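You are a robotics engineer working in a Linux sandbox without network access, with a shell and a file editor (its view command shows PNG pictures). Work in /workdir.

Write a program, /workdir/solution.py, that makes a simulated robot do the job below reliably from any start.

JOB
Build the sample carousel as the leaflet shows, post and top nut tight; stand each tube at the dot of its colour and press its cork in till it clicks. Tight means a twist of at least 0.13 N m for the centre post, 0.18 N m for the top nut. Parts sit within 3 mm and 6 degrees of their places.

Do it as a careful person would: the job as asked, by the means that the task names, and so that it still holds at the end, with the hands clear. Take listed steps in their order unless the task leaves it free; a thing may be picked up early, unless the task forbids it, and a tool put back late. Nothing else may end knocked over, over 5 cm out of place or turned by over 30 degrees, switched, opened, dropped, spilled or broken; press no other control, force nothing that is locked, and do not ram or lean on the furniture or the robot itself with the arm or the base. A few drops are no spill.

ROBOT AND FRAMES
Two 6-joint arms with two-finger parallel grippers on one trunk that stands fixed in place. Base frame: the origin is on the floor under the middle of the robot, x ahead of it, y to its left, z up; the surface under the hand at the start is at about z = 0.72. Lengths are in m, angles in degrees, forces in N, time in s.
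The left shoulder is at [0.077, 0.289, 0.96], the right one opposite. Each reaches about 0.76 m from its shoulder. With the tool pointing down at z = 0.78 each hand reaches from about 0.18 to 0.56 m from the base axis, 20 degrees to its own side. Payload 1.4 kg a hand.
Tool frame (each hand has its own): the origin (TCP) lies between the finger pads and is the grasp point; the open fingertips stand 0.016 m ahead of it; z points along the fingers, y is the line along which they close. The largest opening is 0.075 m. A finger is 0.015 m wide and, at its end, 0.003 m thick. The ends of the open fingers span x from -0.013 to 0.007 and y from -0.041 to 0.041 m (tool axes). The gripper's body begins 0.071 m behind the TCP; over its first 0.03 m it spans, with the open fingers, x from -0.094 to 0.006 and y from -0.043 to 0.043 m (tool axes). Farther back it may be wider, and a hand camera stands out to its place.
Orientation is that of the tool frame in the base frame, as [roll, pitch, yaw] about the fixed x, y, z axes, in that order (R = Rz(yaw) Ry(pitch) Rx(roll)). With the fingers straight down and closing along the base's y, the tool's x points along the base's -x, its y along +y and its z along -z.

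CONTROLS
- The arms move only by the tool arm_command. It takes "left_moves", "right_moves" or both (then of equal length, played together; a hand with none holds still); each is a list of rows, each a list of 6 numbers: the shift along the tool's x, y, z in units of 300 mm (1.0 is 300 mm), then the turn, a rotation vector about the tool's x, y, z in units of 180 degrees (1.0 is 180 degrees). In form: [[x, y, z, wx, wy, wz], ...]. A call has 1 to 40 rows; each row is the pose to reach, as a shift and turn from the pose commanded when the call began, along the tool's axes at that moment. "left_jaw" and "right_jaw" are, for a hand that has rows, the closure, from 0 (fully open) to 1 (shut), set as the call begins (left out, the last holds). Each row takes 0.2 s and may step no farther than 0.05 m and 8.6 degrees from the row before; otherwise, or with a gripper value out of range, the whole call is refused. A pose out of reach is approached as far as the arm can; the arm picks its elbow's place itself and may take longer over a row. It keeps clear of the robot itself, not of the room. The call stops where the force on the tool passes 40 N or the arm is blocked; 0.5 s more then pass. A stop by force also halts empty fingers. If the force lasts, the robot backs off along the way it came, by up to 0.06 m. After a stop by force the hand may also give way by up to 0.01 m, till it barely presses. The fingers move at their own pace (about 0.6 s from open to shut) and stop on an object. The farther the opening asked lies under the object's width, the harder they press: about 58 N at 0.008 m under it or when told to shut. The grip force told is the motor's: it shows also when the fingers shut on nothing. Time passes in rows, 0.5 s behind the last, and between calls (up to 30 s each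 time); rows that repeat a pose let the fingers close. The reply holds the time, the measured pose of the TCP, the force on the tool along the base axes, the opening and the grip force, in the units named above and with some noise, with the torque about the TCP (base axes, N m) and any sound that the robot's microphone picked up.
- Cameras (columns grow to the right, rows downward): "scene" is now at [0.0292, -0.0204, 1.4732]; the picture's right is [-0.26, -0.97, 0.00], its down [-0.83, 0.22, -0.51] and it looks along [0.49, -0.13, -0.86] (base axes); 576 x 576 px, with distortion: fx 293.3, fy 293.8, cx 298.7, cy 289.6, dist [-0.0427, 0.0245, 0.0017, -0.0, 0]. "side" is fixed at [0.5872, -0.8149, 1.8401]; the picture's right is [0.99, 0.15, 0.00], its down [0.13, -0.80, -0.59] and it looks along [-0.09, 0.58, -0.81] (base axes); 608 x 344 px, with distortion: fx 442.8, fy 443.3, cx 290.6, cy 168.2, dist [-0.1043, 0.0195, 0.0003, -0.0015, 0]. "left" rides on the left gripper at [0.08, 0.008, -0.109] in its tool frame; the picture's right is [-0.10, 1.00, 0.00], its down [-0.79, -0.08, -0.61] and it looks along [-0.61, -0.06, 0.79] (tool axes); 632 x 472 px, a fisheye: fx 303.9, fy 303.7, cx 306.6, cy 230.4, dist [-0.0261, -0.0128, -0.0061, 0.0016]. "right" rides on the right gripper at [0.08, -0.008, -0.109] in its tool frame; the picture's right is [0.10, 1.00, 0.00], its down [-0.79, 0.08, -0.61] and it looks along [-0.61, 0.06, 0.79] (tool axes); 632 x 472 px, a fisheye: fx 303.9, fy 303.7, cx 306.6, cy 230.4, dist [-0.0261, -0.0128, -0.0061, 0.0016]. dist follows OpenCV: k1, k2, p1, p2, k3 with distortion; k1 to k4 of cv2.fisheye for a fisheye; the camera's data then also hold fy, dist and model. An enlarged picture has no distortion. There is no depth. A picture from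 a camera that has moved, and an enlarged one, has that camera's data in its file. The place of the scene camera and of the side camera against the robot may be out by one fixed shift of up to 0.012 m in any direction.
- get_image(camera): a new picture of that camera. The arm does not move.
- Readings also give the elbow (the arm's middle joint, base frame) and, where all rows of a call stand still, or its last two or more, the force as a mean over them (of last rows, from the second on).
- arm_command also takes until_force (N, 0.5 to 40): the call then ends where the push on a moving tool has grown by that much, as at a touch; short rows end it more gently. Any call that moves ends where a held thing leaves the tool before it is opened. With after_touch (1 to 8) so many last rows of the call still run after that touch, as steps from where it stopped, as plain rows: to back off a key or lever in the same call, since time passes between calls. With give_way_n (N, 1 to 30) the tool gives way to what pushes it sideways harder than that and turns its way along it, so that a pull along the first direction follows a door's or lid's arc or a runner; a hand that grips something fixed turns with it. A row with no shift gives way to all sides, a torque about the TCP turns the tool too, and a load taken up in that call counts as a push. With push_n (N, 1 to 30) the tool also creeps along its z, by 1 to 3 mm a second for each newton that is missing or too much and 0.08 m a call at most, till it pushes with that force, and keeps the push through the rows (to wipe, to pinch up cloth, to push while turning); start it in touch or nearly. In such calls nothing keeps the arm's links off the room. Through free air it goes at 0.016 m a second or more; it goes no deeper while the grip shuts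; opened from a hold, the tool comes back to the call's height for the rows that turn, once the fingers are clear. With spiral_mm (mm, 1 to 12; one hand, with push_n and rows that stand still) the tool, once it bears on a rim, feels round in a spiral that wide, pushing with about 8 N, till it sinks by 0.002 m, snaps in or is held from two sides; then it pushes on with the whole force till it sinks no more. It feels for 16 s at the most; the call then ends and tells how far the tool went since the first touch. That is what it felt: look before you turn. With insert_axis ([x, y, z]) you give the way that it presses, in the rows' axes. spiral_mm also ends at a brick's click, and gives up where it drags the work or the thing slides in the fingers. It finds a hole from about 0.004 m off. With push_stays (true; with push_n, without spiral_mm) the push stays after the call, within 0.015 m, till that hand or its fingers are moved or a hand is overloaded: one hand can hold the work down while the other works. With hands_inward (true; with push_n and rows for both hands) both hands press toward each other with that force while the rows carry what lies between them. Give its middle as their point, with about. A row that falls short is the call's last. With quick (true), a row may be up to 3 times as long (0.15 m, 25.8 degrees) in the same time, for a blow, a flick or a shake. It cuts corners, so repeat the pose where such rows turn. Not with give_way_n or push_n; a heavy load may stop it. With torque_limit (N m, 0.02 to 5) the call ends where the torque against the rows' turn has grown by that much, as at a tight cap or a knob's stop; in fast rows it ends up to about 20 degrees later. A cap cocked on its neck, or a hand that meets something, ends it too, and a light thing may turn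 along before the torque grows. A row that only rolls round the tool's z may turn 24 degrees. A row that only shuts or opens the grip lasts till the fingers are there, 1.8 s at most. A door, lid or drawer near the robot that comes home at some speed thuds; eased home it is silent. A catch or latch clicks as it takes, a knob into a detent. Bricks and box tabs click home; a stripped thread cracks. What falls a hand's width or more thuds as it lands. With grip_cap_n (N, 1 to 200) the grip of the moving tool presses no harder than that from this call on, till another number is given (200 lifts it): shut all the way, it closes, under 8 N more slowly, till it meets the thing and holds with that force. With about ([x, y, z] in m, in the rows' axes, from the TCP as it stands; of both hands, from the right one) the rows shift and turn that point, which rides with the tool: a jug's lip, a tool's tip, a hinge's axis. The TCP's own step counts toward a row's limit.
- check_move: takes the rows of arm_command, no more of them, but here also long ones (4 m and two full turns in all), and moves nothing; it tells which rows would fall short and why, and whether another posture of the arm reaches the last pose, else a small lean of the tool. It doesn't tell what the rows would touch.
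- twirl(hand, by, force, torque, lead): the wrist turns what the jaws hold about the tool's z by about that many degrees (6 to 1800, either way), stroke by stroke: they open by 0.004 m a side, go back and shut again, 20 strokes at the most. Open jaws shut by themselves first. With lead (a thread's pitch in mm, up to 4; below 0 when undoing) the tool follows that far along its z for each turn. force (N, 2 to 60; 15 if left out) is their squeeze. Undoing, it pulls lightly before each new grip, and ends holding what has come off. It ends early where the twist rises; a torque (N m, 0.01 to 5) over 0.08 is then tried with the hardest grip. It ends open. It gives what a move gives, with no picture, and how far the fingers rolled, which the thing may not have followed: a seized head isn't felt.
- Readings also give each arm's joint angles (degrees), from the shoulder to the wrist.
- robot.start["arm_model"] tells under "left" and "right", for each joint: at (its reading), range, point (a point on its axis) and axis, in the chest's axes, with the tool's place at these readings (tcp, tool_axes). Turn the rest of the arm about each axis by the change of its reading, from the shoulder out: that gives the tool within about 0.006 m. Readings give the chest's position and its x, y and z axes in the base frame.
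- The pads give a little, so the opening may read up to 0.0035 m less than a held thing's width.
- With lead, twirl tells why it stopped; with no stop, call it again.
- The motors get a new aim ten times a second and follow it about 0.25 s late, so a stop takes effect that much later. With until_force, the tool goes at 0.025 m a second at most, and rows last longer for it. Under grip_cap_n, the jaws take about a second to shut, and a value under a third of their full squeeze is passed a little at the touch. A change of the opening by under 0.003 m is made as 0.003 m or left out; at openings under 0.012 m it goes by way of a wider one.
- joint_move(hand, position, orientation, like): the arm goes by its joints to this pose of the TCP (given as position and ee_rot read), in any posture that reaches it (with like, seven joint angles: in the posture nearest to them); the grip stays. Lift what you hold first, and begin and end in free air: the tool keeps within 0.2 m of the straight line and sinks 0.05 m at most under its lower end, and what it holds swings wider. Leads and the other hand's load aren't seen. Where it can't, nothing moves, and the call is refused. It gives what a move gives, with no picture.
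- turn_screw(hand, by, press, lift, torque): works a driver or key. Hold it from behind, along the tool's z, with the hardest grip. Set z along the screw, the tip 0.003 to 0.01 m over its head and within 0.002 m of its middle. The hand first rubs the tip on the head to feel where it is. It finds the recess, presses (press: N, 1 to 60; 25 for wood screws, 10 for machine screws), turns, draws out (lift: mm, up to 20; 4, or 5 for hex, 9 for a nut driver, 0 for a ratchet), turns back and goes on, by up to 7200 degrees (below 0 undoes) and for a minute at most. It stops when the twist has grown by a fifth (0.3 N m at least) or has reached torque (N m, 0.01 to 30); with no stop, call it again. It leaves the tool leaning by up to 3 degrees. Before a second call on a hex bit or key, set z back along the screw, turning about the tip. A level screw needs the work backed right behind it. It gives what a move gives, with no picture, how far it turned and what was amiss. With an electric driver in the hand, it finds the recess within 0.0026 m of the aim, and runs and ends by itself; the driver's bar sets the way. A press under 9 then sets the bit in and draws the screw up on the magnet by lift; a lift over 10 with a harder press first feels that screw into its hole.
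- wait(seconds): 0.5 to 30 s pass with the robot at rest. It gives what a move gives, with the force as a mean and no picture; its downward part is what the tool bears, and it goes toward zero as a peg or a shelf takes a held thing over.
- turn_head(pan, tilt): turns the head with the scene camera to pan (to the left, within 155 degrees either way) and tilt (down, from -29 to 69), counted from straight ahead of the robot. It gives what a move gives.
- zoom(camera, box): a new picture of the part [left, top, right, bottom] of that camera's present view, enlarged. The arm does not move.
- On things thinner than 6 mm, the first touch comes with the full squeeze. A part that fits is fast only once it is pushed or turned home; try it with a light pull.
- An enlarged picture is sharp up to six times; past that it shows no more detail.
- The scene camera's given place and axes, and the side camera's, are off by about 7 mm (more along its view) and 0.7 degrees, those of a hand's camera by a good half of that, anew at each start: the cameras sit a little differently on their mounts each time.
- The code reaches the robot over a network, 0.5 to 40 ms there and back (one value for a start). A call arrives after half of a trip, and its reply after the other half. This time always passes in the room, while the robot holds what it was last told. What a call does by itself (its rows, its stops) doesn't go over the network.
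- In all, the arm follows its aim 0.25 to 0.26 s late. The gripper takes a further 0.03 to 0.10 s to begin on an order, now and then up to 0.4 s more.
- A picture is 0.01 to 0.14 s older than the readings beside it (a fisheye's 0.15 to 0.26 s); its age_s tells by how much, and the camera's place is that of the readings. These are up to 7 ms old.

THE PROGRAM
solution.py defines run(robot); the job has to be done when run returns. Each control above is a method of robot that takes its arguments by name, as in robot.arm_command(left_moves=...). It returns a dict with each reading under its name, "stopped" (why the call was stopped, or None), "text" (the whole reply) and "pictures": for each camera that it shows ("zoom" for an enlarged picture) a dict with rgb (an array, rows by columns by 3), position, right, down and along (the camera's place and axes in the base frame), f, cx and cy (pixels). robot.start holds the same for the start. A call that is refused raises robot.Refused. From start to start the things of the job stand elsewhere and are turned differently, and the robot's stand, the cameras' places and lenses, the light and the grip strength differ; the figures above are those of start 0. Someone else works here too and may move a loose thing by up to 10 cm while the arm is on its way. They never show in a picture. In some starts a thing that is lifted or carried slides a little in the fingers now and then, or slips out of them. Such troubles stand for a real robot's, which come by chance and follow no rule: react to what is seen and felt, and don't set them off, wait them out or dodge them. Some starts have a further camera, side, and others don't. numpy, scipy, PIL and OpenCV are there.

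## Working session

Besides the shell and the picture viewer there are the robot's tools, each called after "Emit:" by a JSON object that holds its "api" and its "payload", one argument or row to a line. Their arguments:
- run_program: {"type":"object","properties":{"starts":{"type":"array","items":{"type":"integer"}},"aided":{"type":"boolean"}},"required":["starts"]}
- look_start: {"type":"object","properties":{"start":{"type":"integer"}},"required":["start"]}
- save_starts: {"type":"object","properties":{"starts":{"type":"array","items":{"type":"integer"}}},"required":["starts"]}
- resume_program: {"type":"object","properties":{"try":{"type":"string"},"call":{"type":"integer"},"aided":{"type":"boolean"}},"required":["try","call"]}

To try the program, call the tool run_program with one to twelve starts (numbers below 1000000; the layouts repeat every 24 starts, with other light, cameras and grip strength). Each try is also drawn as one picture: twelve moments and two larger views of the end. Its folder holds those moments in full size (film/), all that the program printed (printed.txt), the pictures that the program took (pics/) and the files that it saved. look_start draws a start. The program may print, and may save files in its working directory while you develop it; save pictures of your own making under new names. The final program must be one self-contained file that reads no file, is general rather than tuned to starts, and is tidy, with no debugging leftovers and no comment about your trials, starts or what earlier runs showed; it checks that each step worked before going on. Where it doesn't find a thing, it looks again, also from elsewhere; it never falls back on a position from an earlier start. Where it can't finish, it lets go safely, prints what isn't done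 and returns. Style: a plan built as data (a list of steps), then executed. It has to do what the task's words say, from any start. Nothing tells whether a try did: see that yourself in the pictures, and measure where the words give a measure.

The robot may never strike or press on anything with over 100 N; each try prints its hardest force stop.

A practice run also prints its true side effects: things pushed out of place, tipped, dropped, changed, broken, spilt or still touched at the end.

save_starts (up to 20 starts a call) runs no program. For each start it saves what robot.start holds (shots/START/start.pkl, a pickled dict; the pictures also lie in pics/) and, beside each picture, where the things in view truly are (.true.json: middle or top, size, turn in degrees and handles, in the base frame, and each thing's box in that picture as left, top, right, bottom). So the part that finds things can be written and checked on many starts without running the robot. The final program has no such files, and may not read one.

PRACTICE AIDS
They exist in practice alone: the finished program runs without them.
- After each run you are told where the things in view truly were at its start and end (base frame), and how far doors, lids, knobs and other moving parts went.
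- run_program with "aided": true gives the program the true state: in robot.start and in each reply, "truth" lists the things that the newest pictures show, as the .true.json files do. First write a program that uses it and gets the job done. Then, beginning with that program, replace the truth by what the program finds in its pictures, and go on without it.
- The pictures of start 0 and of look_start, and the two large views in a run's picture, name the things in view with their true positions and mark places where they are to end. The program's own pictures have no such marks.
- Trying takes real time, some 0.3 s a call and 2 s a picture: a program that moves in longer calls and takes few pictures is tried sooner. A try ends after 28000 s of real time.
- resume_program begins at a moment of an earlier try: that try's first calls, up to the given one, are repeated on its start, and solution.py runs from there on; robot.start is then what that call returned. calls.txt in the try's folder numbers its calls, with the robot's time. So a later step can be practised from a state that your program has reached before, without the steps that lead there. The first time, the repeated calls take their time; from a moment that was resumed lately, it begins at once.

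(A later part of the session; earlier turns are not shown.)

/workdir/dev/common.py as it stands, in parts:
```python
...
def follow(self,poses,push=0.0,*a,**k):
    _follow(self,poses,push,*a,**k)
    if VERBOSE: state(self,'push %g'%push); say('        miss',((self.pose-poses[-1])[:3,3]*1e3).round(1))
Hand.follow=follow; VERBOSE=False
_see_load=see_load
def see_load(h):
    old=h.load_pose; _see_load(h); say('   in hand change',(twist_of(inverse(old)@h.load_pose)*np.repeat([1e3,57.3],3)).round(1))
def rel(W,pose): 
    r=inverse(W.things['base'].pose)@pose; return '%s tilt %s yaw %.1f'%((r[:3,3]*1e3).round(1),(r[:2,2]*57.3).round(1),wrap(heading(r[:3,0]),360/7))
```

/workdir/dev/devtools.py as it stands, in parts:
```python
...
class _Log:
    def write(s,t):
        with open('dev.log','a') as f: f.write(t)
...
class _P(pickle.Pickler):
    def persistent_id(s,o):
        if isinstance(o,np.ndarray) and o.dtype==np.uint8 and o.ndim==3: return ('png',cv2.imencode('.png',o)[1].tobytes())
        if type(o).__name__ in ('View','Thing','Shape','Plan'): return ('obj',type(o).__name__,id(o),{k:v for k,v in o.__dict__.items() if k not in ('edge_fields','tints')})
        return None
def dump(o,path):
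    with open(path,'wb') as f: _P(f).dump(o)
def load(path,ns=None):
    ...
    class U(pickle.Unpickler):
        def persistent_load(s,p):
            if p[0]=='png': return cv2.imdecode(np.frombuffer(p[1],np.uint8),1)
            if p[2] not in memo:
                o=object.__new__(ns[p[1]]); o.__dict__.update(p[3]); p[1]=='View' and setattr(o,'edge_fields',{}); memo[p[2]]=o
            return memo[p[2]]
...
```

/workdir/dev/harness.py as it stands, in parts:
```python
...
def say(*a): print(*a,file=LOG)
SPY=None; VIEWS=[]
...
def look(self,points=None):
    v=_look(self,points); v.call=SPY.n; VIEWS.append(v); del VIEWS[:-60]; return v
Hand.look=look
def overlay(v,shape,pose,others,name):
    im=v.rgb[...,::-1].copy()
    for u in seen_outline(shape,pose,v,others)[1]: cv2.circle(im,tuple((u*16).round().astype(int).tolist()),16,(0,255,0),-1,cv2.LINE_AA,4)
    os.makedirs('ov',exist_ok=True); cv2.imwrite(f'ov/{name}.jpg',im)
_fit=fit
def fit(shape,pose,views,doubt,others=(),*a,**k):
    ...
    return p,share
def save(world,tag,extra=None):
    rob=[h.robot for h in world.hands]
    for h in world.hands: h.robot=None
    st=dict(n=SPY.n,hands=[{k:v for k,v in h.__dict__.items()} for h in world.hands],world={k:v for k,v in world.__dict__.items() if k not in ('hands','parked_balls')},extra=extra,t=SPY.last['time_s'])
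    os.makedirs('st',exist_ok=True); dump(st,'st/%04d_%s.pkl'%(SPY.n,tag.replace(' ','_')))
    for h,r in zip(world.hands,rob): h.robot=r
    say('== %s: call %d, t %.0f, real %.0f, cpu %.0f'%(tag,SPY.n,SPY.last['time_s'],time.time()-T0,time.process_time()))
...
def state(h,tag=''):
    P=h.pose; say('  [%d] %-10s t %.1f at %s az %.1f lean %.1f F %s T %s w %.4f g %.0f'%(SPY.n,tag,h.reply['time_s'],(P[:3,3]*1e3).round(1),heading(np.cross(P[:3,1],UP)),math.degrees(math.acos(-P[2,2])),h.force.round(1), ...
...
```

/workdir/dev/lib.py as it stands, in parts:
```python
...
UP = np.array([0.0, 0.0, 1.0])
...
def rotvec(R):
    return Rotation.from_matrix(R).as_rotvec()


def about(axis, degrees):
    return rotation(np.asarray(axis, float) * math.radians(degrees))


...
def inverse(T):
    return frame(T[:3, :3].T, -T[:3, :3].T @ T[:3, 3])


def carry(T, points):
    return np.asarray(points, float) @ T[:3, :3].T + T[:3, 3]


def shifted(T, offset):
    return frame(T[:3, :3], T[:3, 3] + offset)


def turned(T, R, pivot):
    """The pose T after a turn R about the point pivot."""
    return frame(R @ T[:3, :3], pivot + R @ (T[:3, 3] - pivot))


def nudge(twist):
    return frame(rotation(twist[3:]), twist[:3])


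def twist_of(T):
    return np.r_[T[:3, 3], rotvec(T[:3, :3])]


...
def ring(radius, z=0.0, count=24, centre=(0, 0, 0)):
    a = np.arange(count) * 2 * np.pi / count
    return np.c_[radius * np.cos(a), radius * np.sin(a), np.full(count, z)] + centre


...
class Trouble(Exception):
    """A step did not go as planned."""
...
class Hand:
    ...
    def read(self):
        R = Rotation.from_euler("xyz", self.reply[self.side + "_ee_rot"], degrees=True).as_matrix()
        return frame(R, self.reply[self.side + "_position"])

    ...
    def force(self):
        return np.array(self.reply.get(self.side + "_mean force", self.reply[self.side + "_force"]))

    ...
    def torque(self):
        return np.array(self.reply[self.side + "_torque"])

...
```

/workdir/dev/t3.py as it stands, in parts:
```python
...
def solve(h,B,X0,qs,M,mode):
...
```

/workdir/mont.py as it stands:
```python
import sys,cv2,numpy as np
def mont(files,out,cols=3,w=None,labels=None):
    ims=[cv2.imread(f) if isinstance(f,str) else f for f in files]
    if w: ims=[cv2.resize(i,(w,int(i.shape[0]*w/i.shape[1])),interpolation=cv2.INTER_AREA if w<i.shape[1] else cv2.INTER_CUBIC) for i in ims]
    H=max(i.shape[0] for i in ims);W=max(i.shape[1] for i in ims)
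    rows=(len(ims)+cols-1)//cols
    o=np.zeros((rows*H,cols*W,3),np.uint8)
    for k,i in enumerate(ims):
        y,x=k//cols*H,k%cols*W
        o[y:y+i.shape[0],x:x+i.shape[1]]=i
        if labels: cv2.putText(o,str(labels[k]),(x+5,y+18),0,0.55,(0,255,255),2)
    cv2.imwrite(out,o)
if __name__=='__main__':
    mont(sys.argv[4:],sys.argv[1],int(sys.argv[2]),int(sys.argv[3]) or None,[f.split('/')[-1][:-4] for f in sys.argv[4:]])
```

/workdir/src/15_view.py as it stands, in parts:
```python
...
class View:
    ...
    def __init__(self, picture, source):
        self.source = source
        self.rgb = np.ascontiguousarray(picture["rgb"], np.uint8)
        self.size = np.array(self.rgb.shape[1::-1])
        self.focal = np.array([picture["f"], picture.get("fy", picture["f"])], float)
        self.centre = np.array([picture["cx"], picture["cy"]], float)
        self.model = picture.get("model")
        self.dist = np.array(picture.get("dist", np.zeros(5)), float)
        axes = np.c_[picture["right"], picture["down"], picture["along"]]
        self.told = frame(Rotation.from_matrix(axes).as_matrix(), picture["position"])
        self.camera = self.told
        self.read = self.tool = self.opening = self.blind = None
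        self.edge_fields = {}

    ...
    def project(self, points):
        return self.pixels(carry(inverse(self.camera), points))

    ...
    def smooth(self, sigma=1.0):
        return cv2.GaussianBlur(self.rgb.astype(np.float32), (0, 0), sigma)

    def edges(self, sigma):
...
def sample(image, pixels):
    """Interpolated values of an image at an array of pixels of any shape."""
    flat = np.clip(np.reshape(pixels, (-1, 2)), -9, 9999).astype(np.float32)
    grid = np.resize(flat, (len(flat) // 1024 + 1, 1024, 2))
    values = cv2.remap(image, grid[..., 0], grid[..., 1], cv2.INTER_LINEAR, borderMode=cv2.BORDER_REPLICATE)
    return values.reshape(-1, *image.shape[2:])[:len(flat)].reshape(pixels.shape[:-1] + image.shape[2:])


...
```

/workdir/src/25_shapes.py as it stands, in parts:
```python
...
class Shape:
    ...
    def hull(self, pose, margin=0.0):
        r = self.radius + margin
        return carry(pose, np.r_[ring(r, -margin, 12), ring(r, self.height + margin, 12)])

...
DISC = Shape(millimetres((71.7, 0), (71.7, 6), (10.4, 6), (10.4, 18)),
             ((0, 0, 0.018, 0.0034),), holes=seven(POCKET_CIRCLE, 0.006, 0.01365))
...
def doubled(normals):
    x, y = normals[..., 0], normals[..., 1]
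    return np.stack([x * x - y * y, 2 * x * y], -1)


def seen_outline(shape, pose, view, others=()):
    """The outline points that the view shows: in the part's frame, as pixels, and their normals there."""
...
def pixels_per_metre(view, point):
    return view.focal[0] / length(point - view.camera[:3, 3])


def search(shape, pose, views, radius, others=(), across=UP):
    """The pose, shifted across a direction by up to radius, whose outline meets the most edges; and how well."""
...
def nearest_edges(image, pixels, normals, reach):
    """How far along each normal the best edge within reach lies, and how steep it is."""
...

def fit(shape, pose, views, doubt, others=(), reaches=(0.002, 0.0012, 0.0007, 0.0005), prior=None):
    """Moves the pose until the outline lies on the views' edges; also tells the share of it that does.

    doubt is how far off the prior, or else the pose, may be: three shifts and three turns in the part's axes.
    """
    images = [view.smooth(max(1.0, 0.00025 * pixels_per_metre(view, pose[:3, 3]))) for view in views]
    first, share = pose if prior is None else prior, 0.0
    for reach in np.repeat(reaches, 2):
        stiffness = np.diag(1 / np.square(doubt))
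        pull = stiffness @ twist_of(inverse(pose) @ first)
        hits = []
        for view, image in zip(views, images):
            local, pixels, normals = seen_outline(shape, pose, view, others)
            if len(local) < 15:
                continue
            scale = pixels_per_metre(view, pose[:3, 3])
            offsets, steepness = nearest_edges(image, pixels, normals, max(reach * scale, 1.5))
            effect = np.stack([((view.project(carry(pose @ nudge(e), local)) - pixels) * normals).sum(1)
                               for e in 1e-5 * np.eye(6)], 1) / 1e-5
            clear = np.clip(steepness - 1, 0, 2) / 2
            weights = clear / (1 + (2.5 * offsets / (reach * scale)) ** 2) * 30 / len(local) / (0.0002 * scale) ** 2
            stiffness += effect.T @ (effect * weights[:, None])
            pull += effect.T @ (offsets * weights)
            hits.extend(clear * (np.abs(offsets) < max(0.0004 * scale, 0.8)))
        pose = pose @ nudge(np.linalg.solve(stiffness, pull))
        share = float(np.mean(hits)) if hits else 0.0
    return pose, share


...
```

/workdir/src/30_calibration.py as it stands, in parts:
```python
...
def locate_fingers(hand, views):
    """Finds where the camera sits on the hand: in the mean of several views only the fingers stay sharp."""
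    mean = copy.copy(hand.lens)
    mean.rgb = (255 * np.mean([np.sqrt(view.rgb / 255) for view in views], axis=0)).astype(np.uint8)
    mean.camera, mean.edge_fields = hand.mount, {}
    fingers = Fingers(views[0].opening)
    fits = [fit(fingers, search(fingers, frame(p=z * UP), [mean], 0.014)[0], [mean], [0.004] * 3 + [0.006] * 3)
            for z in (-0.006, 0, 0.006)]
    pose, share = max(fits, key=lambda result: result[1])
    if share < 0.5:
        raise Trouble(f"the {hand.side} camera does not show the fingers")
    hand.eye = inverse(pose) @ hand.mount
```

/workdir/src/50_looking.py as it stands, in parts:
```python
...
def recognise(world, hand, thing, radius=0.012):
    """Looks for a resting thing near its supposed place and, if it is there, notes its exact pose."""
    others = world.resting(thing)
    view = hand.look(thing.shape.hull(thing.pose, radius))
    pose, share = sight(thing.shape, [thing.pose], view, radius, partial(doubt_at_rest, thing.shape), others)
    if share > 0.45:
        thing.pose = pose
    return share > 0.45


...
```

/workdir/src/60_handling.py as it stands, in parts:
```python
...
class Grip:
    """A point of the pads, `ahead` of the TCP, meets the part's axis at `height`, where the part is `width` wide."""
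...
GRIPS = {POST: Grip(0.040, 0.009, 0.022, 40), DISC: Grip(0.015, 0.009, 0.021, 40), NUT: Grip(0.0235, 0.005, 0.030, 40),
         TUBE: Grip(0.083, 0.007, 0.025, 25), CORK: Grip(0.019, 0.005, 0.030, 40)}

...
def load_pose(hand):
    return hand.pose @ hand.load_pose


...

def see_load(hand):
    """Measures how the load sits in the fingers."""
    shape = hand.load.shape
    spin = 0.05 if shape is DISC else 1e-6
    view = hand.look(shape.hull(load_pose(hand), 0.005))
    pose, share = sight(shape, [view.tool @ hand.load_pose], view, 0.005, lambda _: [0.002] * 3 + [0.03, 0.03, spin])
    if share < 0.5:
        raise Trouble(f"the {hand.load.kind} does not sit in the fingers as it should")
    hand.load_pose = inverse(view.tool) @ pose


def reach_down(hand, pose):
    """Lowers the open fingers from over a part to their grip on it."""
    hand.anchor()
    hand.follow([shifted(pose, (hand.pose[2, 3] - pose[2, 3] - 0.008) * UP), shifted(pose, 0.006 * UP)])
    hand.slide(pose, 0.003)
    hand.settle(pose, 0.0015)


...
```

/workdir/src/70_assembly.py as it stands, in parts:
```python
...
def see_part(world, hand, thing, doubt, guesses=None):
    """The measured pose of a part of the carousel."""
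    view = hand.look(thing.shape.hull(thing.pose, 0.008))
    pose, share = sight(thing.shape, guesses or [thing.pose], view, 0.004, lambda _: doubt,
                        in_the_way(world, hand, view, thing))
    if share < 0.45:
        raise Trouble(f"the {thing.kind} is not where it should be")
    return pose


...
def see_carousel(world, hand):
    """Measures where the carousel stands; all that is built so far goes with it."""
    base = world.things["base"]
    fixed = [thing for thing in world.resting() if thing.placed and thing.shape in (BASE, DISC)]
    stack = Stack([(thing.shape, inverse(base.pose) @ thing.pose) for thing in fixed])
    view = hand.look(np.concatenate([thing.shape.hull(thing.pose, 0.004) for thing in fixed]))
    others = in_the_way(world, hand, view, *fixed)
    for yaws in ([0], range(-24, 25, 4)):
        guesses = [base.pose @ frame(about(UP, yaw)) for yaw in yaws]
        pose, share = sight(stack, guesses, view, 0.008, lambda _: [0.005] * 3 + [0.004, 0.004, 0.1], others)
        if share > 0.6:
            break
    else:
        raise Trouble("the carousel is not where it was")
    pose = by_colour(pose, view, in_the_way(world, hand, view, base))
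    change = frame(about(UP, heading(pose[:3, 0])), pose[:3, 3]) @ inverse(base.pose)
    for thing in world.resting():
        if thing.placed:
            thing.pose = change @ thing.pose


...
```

Emit:
{"api": "resume_program", "payload": {
  "try": "021_start15",
  "call": 577
}}

```text
start 15: the program ran to its end; ended at 967 s after 54 calls; force stops 0; side effects: sc tube6 is still touched; picture: runs/022_start15/film.png
truly, at the start (base frame, m): carousel base middle [0.525, -0.05, 0.736], turned -90.0 degrees; tube disc middle [0.516, -0.366, 0.729], turned -75.0 degrees; mint tube middle [0.579, 0.155, 0.771], turned -95.0 degrees; chamomile tube middle [0.41, 0.116, 0.767], turned 153.0 degrees; hibiscus tube middle [0.584, 0.204, 0.771], turned -95.0 degrees; lavender tube middle [0.55, 0.378, 0.767], turned 152.0 degrees; marigold tube middle [0.523, 0.324, 0.767], turned 87.0 degrees; cornflower tube middle [0.575, 0.105, 0.771], turned -95.0 degrees; rose tube middle [0.521, 0.135, 0.771], turned -95.0 degrees; centre post middle [0.566, -0.207, 0.758], turned -77.0 degrees; top nut middle [0.504, -0.215, 0.737], turned -99.0 degrees; cork middle [0.447, 0.237, 0.733], turned -34.0 degrees; cork middle [0.448, 0.175, 0.733], turned -71.0 degrees; cork middle [0.397, 0.042, 0.733], turned -179.0 degrees; cork middle [0.384, -0.05, 0.733], turned -154.0 degrees; cork middle [0.353, -0.129, 0.733], turned -79.0 degrees
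truly, at the end (base frame, m): carousel base middle [0.522, -0.052, 0.736], turned -143.0 degrees; tube disc middle [0.523, -0.052, 0.799], turned -40.0 degrees; mint tube middle [0.579, 0.154, 0.771], turned -96.0 degrees; chamomile tube middle [0.41, 0.116, 0.767], turned 153.0 degrees; hibiscus tube middle [0.584, 0.204, 0.771], turned -96.0 degrees; lavender tube middle [0.55, 0.378, 0.767], turned 152.0 degrees; marigold tube middle [0.523, 0.324, 0.767], turned 87.0 degrees; cornflower tube middle [0.574, 0.105, 0.771], turned -95.0 degrees; rose tube middle [0.536, -0.002, 0.781], turned -108.0 degrees; centre post middle [0.522, -0.052, 0.779], turned -72.0 degrees; top nut middle [0.522, -0.052, 0.825], turned -138.0 degrees; cork middle [0.447, 0.237, 0.733], turned -34.0 degrees; cork middle [0.448, 0.175, 0.733], turned -71.0 degrees; cork middle [0.397, 0.042, 0.733], turned -179.0 degrees; cork middle [0.384, -0.05, 0.733], turned -154.0 degrees; cork middle [0.353, -0.129, 0.733], turned -79.0 degrees
EXC
```

```bash
cd /workdir && cut -c1-140 runs/022_start15/dev.log | grep -v "^        miss" 
```

```text
  [389] fit STACK share 0.24 at [ 0.5103 -0.0449  0.7191] tilt [-0.1  0.4]
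  [389] fit STACK share 0.81 at [ 0.5103 -0.0451  0.7191] tilt [-0.   0.4]
  [389] fit STACK share 0.46 at [ 0.5103 -0.045   0.7189] tilt [-0.1  0.5]
  [389] fit STACK share 0.29 at [ 0.5102 -0.0449  0.7193] tilt [-0.   0.4]
127.99959503605612
  [390] fit NUT share 0.70 at [ 0.5102 -0.0447  0.8072] tilt [-0.3  0. ]
[ 0.4 -0.1 88. ] tilt [0.2 0.2] yaw 0.0
== nut tight: call 390, t 885, real 5, cpu 2
  [395] fit TUBE share 0.63 at [0.5034 0.1446 0.721 ] tilt [ 0.3 -0.3]
  [396] push 0     t 896.7 at [501.  144.3 816.8] az -19.6 lean 31.8 F [ 0.7 -0.5  0.6] T [ 0.01  0.   -0.04] w 0.0360 g 0
  [397] push 0     t 897.8 at [500.8 145.  810.3] az -19.8 lean 31.5 F [-0.1  0.2  1. ] T [0.01 0.   0.01] w 0.0360 g 0
  [399] push 0     t 901.4 at [497.8 146.6 842. ] az -20.0 lean 30.6 F [ 0.8  0.2 -1.6] T [-0.02  0.02  0.01] w 0.0236 g 23
  [401] fit TUBE share 0.57 at [0.5015 0.147  0.7523] tilt [ 1.3 -1.6]
   in hand change [ 1.7 -0.2 -0.7  1.   0.2 -0. ]
Hold(hand=<<run_path>.Hand object at 0x7f19e14baf90>, lean=32, azimuth=np.float64(200.37072289589454), mark=np.float64(17.595028604041875))
  [404] fit TUBE share 0.68 at [0.5266 0.0054 0.826 ] tilt [-1.5  0.3]
   in hand change [ 0.6 -0.1  2.5  0.1 -0.5  0. ]
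  [405] fit STACK share 0.79 at [ 0.51   -0.0431  0.7175] tilt [-0.1  0.3]
  [406] push 0     t 906.9 at [517.5  10.  896.4] az -31.7 lean 32.1 F [-0.5 -0.7  2.3] T [0.05 0.05 0.02] w 0.0236 g 22
  [407] push 0     t 908.1 at [520.    8.7 895.4] az -31.7 lean 33.1 F [ 0.6 -1.   4.3] T [0.13 0.17 0.01] w 0.0234 g 23
  [408] push 2     t 910.0 at [523.6   6.4 894.1] az -31.7 lean 34.8 F [-2.1  1.4  6.7] T [0.1  0.07 0.  ] w 0.0234 g 23
  [409] push 0     t 912.1 at [521.6   8.1 894.1] az -31.6 lean 33.1 F [ 2.3 -1.1 -0.3] T [-0.03 -0.04  0.05] w 0.0234 g 23
  [410] push 0     t 913.3 at [518.    9.1 883.2] az -31.7 lean 33.2 F [ 7.4 -4.5 -0.4] T [-0.04 -0.03 -0.04] w 0.0234 g 23
  [411] push 2     t 915.2 at [516.2  11.6 869.7] az -31.5 lean 32.9 F [ 6.3 -3.8  1.4] T [-0.03 -0.08  0.  ] w 0.0234 g 23
[ 0.2196 -0.3656 53.0758]
  [412] push 0     t 917.5 at [518.2  11.3 830.3] az -31.4 lean 31.9 F [ 0.7 -1.1  1.4] T [0.03 0.05 0.02] w 0.0234 g 23
  [413] push 2     t 919.5 at [519.9   9.9 828.1] az -31.6 lean 32.9 F [-0.4 -0.4  6.9] T [0.1  0.03 0.02] w 0.0234 g 23
  [414] push 0     t 921.6 at [518.7   8.9 831.4] az -31.6 lean 32.3 F [-3.8  2.8 -0.6] T [-0.04 -0.14 -0.02] w 0.0234 g 23
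  [415] push 0     t 922.7 at [522.2   9.2 831.2] az -31.6 lean 27.8 F [-7.3  4.2 -0.4] T [ 0.   -0.16 -0.02] w 0.0234 g 22
  [416] push 2     t 924.6 at [521.    9.1 828.4] az -31.6 lean 29.1 F [-1.2  1.4  5.6] T [0.11 0.07 0.01] w 0.0234 g 23
  [417] push 0     t 926.7 at [521.4   8.7 832. ] az -31.5 lean 27.0 F [-2.8  1.6 -1. ] T [-0.06 -0.11 -0.01] w 0.0234 g 23
  [418] push 0     t 927.6 at [520.5   8.8 830.6] az -31.5 lean 28.0 F [ 2.7 -2.4  2.3] T [0.09 0.08 0.01] w 0.0234 g 24
  [419] push 2     t 929.6 at [521.    9.2 828.1] az -31.5 lean 29.7 F [-4.4  3.   4.7] T [ 0.03 -0.05  0.03] w 0.0234 g 23
  [420] push 0     t 931.8 at [521.8   9.  833.5] az -31.5 lean 27.7 F [-7.2  5.3 -0.1] T [-0.06 -0.09  0.03] w 0.0234 g 23
  [421] push 0     t 932.7 at [521.6   8.6 830.6] az -31.5 lean 27.9 F [ 2.3 -2.2  2.2] T [ 0.04  0.04 -0.01] w 0.0234 g 23
  [422] push 2     t 934.6 at [521.2   9.  827.9] az -31.6 lean 29.3 F [-7.   4.4  5.3] T [ 0.03 -0.1   0.01] w 0.0234 g 24
  [423] push 0     t 936.7 at [522.6   8.8 832. ] az -31.5 lean 27.1 F [ 4.2 -2.5 -0.1] T [ 0.02 -0.06  0.03] w 0.0234 g 23
  [424] push 0     t 937.6 at [521.    8.6 830.2] az -31.6 lean 27.5 F [0.1 0.3 2. ] T [ 0.06  0.07 -0.04] w 0.0234 g 23
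  [425] push 2     t 939.6 at [520.6   8.  828.4] az -31.5 lean 29.2 F [-0.3  0.5  7.4] T [ 0.12  0.16 -0.01] w 0.0234 g 23
  [426] push 0     t 941.7 at [521.3   7.9 833.1] az -31.6 lean 27.4 F [-1.8  2.4 -0.5] T [-0.06 -0.06  0.01] w 0.0234 g 24
  [427] push 0     t 942.6 at [520.6   6.3 830.5] az -31.5 lean 27.0 F [-6.6  4.5  2. ] T [-0.07 -0.03 -0.02] w 0.0234 g 24
  [428] push 2     t 944.5 at [521.4   7.5 828.5] az -31.5 lean 28.2 F [ 1.8 -0.7  8.4] T [0.09 0.16 0.01] w 0.0234 g 23
  [429] push 0     t 946.6 at [521.1   6.4 833.6] az -31.6 lean 26.1 F [-3.2  1.3 -1.2] T [-0.06 -0.01  0.02] w 0.0234 g 24
  [430] push 0     t 947.6 at [522.4   8.2 830.7] az -31.3 lean 26.2 F [ 4.  -2.7  2.8] T [0.07 0.03 0.01] w 0.0234 g 23
  [431] push 2     t 949.5 at [520.7   7.1 828.6] az -31.6 lean 27.9 F [ 3.5 -2.7  5.5] T [ 0.07  0.06 -0.04] w 0.0234 g 24
  [432] push 0     t 951.6 at [522.7   7.9 831.5] az -31.4 lean 25.3 F [ 0.5 -1.2  0.3] T [ 0.   -0.08 -0.02] w 0.0234 g 23
  [433] push 0     t 952.5 at [519.6  10.1 829.9] az -31.4 lean 27.7 F [ 2.6 -2.3  3. ] T [0.15 0.1  0.02] w 0.0234 g 23
  [434] push 2     t 954.4 at [521.2   8.9 827.7] az -31.5 lean 29.5 F [-0.4 -0.6  6.7] T [0.13 0.09 0.02] w 0.0234 g 23
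  [435] push 0     t 956.5 at [521.8   8.5 832. ] az -31.4 lean 27.8 F [-1.9  1.7 -1.5] T [-0.05 -0.09  0.02] w 0.0234 g 23
  [436] push 0     t 957.5 at [521.3   9.9 830. ] az -31.3 lean 28.7 F [ 1.6 -1.1  2.4] T [0.09 0.09 0.01] w 0.0234 g 23
  [437] push 2     t 959.4 at [520.8   9.2 827.6] az -31.5 lean 30.4 F [-0.9  0.3  7.3] T [0.19 0.08 0.01] w 0.0234 g 23
  [438] push 0     t 961.6 at [522.7   9.9 833. ] az -31.4 lean 29.0 F [ 7.1 -3.6  1.2] T [ 0.07 -0.05  0.  ] w 0.0234 g 23
  [439] push 0     t 962.5 at [521.1   8.3 829.8] az -31.7 lean 28.8 F [0.2 0.5 1.6] T [-0.01  0.   -0.01] w 0.0234 g 23
  [440] push 2     t 964.4 at [520.9   8.2 827.9] az -31.7 lean 30.0 F [ 0.5 -0.7  6.9] T [ 0.14  0.18 -0.02] w 0.0234 g 23
  [441] push 0     t 966.5 at [521.3   7.6 833.6] az -31.6 lean 28.3 F [-1.9  2.  -1.2] T [-0.05 -0.07 -0.01] w 0.0234 g 23
Traceback (most recent call last):
  File "solution.py", line 1636, in run
    work_in(h,seat,az,.008,.008,(entry-.003)*UP); say((inverse(seat)@load_pose(h))[:3,3]*1e3)
    ~~~~~~~^^^^^^^^^^^^^^^^^^^^^^^^^^^^^^^^^^^^^
  File "solution.py", line 1526, in work_in
    raise Trouble(f"the {hand.load.kind} does not go in")
<run_path>.Trouble: the pink tube does not go in
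```

```bash
cd /workdir && python3 mont.py v/a.jpg 4 450 runs/022_start15/ov/*
```

```text
(no output)
```

View /workdir/v/a.jpg

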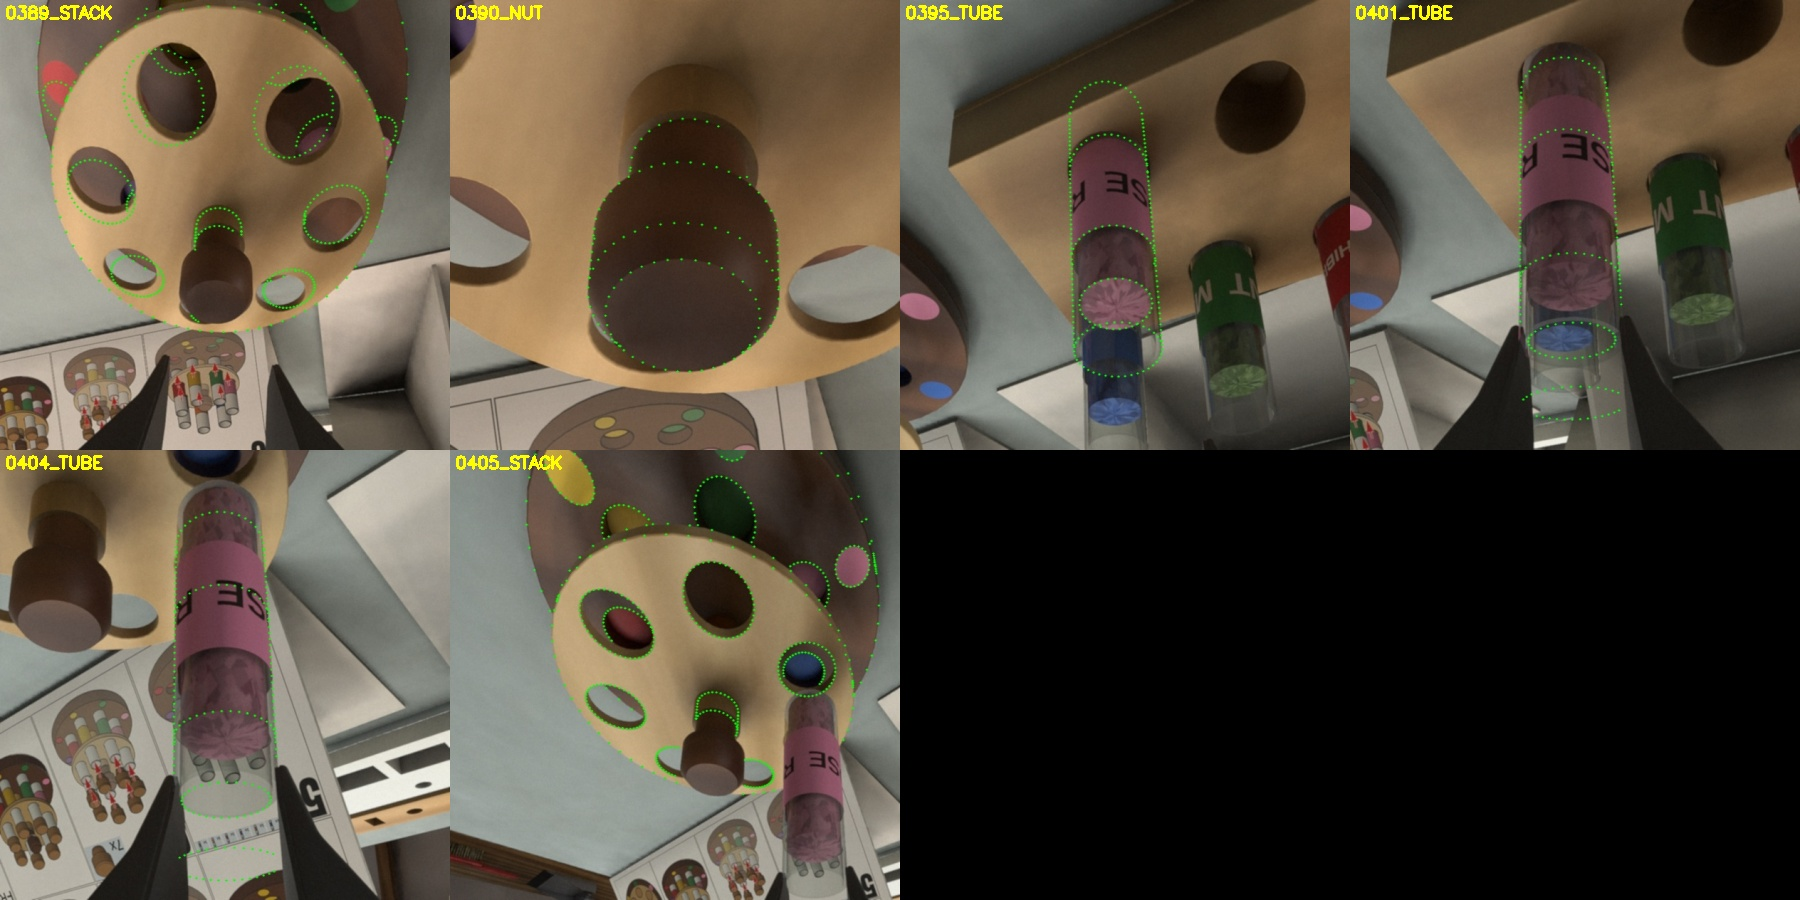

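```bash
cd /workdir
python3 - <<'E'
p='src/25_shapes.py'; s=open(p).read()
a=s.index("def fit(shape"); 
s=s[:a]+'''def agreement(shape, pose, views, others=()):
    """How much of the outline lies along edges, counted for the direction in which the least of it does."""
    shares = []
    for view in views:
        _, pixels, normals = seen_outline(shape, pose, view, others)
        if len(pixels) >= 15:
            edges = view.edges(max(1, round(0.0003 * pixels_per_metre(view, pose[:3, 3]))))
            along = (sample(edges, pixels) * doubled(normals)).sum(1)
            weights = (normals @ ring(1.0, 0, 24)[:12, :2].T) ** 4
            shares.append((along @ weights / (weights.sum(0) + 1)).min())
    return float(np.mean(shares)) if shares else 0.0


def fit(shape, pose, views, doubt, others=(), reaches=(0.002, 0.0012, 0.0007, 0.0005), prior=None):
    """Moves the pose until the outline lies on the views' edges; also tells its agreement with them.

    doubt is how far off the prior, or else the pose, may be: three shifts and three turns in the part's axes.
    """
    first = pose if prior is None else prior
    for reach in np.repeat(reaches, 2):
        stiffness = np.diag(1 / np.square(doubt))
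        pull = stiffness @ twist_of(inverse(pose) @ first)
        for view in views:
            local, pixels, normals = seen_outline(shape, pose, view, others)
            if len(local) < 15:
                continue
            scale = pixels_per_metre(view, pose[:3, 3])
            image = view.smooth(max(1.0, round(0.00025 * scale, 0)))
            offsets, steepness = nearest_edges(image, pixels, normals, max(reach * scale, 1.5))
            effect = np.stack([((view.project(carry(pose @ nudge(e), local)) - pixels) * normals).sum(1)
                               for e in 1e-5 * np.eye(6)], 1) / 1e-5
            clear = np.clip(steepness - 1, 0, 2) / 2
            weights = clear / (1 + (2.5 * offsets / (reach * scale)) ** 2) * 30 / len(local) / (0.0002 * scale) ** 2
            stiffness += effect.T @ (effect * weights[:, None])
            pull += effect.T @ (offsets * weights)
        pose = pose @ nudge(np.linalg.solve(stiffness, pull))
    return pose, agreement(shape, pose, views, others)


def sight(shape, guesses, view, radius, doubt, others=()):
    """Pose and agreement of a part that lies within radius of one of the guesses; doubt(pose) is as for fit.

    The first guess is the likeliest, and wins where another agrees only a little better.
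    """
    across = view.camera[:3, 3] - guesses[0][:3, 3]
    found = [(*search(shape, guess, [view], radius, others, across), guess) for guess in guesses]
    fits = [fit(shape, pose, [view], doubt(guess), others, prior=guess)
            for pose, _, guess in found[:1] + sorted(found[1:], key=lambda result: -result[1])[:3]]
    best = max(fits, key=lambda result: result[1])
    return best if best[1] > fits[0][1] + 0.04 else fits[0]
'''
open(p,'w').write(s)
p='src/15_view.py'; s=open(p).read()
s=s.replace("self.edge_fields = {}","self.smoothed, self.edge_fields = {}, {}")
s=s.replace("""        return cv2.GaussianBlur(self.rgb.astype(np.float32), (0, 0), sigma)
""","""        if sigma not in self.smoothed:
            self.smoothed[sigma] = cv2.GaussianBlur(self.rgb.astype(np.float32), (0, 0), sigma)
        return self.smoothed[sigma]
""")
open(p,'w').write(s)
p='src/30_calibration.py'; s=open(p).read()
s=s.replace("mean.camera, mean.edge_fields = hand.mount, {}","mean.camera, mean.smoothed, mean.edge_fields = hand.mount, {}, {}")
open(p,'w').write(s)
p='dev/devtools.py'; s=open(p).read()
s=s.replace("('View','Thing','Shape','Plan')","('View','Thing','Shape','Plan','Stack')").replace("('edge_fields','tints')","('edge_fields','tints','smoothed')").replace("setattr(o,'edge_fields',{});","o.__dict__.update(edge_fields={},smoothed={}); p[1]=='Shape' and o.__dict__.setdefault('holes',());")
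open(p,'w').write(s)
p='src/60_handling.py'; s=open(p).read()
a=s.index("def see_load"); b=s.index("def reach_down")
s=s[:a]+'''def see_load(hand):
    """Measures how the load sits in the fingers, where it may have slid or swung."""
    shape, held = hand.load.shape, hand.load_pose
    view = hand.look(np.r_[shape.hull(load_pose(hand), 0.006), shape.hull(shifted(load_pose(hand), -0.015 * UP))])
    down, pivot = -view.tool[2, :3] * [1, 0, 1], GRIPS[shape].ahead * UP
    guesses = [view.tool @ turned(shifted(held, slide * down), about([0, 1, 0], swing), pivot)
               for swing in (0, -7, 7, -14, 14) for slide in (0, -0.004, 0.004, 0.008, 0.012, 0.016, 0.02)]
    doubt = [0.002] * 3 + [0.03, 0.03, 0.05 if shape is DISC else 1e-6]
    pose, share = sight(shape, guesses, view, 0.004, lambda _: doubt)
    if share < 0.25:
        raise Trouble(f"the {hand.load.kind} does not sit in the fingers as it should")
    hand.load_pose = inverse(view.tool) @ pose


'''+s[b:]
s=s.replace("TUBE: Grip(0.083, 0.007, 0.025, 25)","TUBE: Grip(0.079, 0.009, 0.025, 30)")
open(p,'w').write(s)
p='src/70_assembly.py'; s=open(p).read()
s=s.replace("share < 0.45","share < 0.25").replace("share > 0.6","share > 0.45"); open(p,'w').write(s)
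p='src/50_looking.py'; s=open(p).read()
s=s.replace("share > 0.45","share > 0.25"); open(p,'w').write(s)
p='dev/harness.py'; s=open(p).read()
a=s.index("_fit=fit"); b=s.index("def save(")
s=s[:a]+'''_sight=sight
def sight(shape,guesses,view,radius,doubt,others=()):
    p,share=_sight(shape,guesses,view,radius,doubt,others)
    if SPY and hasattr(view,'call'):
        nm=[k for k,v in globals().items() if isinstance(v,Shape) and v==shape and k.isupper()]; nm=(nm[0] if nm else 'STACK')+'_'+sys._getframe(1).f_code.co_name.replace('see_','')[:5]
        overlay(view,shape,p,others,'%04d_%s'%(view.call,nm)); d=twist_of(inverse(guesses[0])@p)*np.repeat([1e3,57.3],3)
        say('  [%d] fit %s %.2f at %s moved %s'%(view.call,nm,share,(p[:3,3]*1e3).round(1),d.round(1)))
        os.makedirs('sg',exist_ok=True); dump(dict(shape=shape,guesses=guesses,view=view,radius=radius,doubt=doubt(guesses[0]),others=[copy.copy(o) for o in others],pose=p,share=share),'sg/%04d_%s.pkl'%(view.call,nm))
    return p,share
'''+s[b:]
s=s.replace("VIEWS.append(v); del VIEWS[:-60]; ","")
open(p,'w').write(s)
p='dev/common.py'; s=open(p).read()
s=s.replace("""    if VERBOSE: state(self,'push %g'%push); say('        miss',((self.pose-poses[-1])[:3,3]*1e3).round(1))""","""    if VERBOSE: say('  [%d] push %g miss %s turn %s Fz %.1f Tz %.2f w %.1f'%(SPY.n,push,((self.pose-poses[-1])[:3,3]*1e3).round(1),(rotvec(self.pose[:3,:3]@poses[-1][:3,:3].T)*57.3).round(1),self.force[2],self.torque[2],self.opening*1e3))""")
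a=s.index("_see_load=");b=s.index("def rel(")
s=s[:a]+s[b:]
open(p,'w').write(s)
E
python3 build.py dev/harness.py dev/common.py dev/exp.py
```

```text
(no output)
```

Emit:
{"api": "resume_program", "payload": {
  "try": "021_start15",
  "call": 577
}}

```text
start 15: the program ran to its end; ended at 1038 s after 118 calls; force stops 0; side effects: none; picture: runs/023_start15/film.png
truly, at the start (base frame, m): carousel base middle [0.525, -0.05, 0.736], turned -90.0 degrees; tube disc middle [0.516, -0.366, 0.729], turned -75.0 degrees; mint tube middle [0.579, 0.155, 0.771], turned -95.0 degrees; chamomile tube middle [0.41, 0.116, 0.767], turned 153.0 degrees; hibiscus tube middle [0.584, 0.204, 0.771], turned -95.0 degrees; lavender tube middle [0.55, 0.378, 0.767], turned 152.0 degrees; marigold tube middle [0.523, 0.324, 0.767], turned 87.0 degrees; cornflower tube middle [0.575, 0.105, 0.771], turned -95.0 degrees; rose tube middle [0.521, 0.135, 0.771], turned -95.0 degrees; centre post middle [0.566, -0.207, 0.758], turned -77.0 degrees; top nut middle [0.504, -0.215, 0.737], turned -99.0 degrees; cork middle [0.447, 0.237, 0.733], turned -34.0 degrees; cork middle [0.448, 0.175, 0.733], turned -71.0 degrees; cork middle [0.397, 0.042, 0.733], turned -179.0 degrees; cork middle [0.384, -0.05, 0.733], turned -154.0 degrees; cork middle [0.353, -0.129, 0.733], turned -79.0 degrees
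truly, at the end (base frame, m): carousel base middle [0.522, -0.051, 0.736], turned -143.0 degrees; tube disc middle [0.522, -0.052, 0.799], turned -40.0 degrees; mint tube middle [0.577, 0.155, 0.771], turned -96.0 degrees; chamomile tube middle [0.41, 0.116, 0.767], turned 153.0 degrees; hibiscus tube middle [0.489, -0.091, 0.777], turned -126.0 degrees; lavender tube middle [0.55, 0.378, 0.767], turned 152.0 degrees; marigold tube middle [0.523, 0.324, 0.767], turned 87.0 degrees; cornflower tube middle [0.572, 0.105, 0.771], turned -96.0 degrees; rose tube middle [0.536, -0.001, 0.777], turned -109.0 degrees; top nut middle [0.522, -0.051, 0.825], turned -138.0 degrees; cork middle [0.447, 0.237, 0.733], turned -34.0 degrees; cork middle [0.448, 0.175, 0.733], turned -71.0 degrees; cork middle [0.397, 0.042, 0.733], turned -179.0 degrees; cork middle [0.384, -0.05, 0.733], turned -154.0 degrees; cork middle [0.536, -0.001, 0.826], turned -46.0 degrees; cork middle [0.489, -0.091, 0.826], turned -89.0 degrees
```

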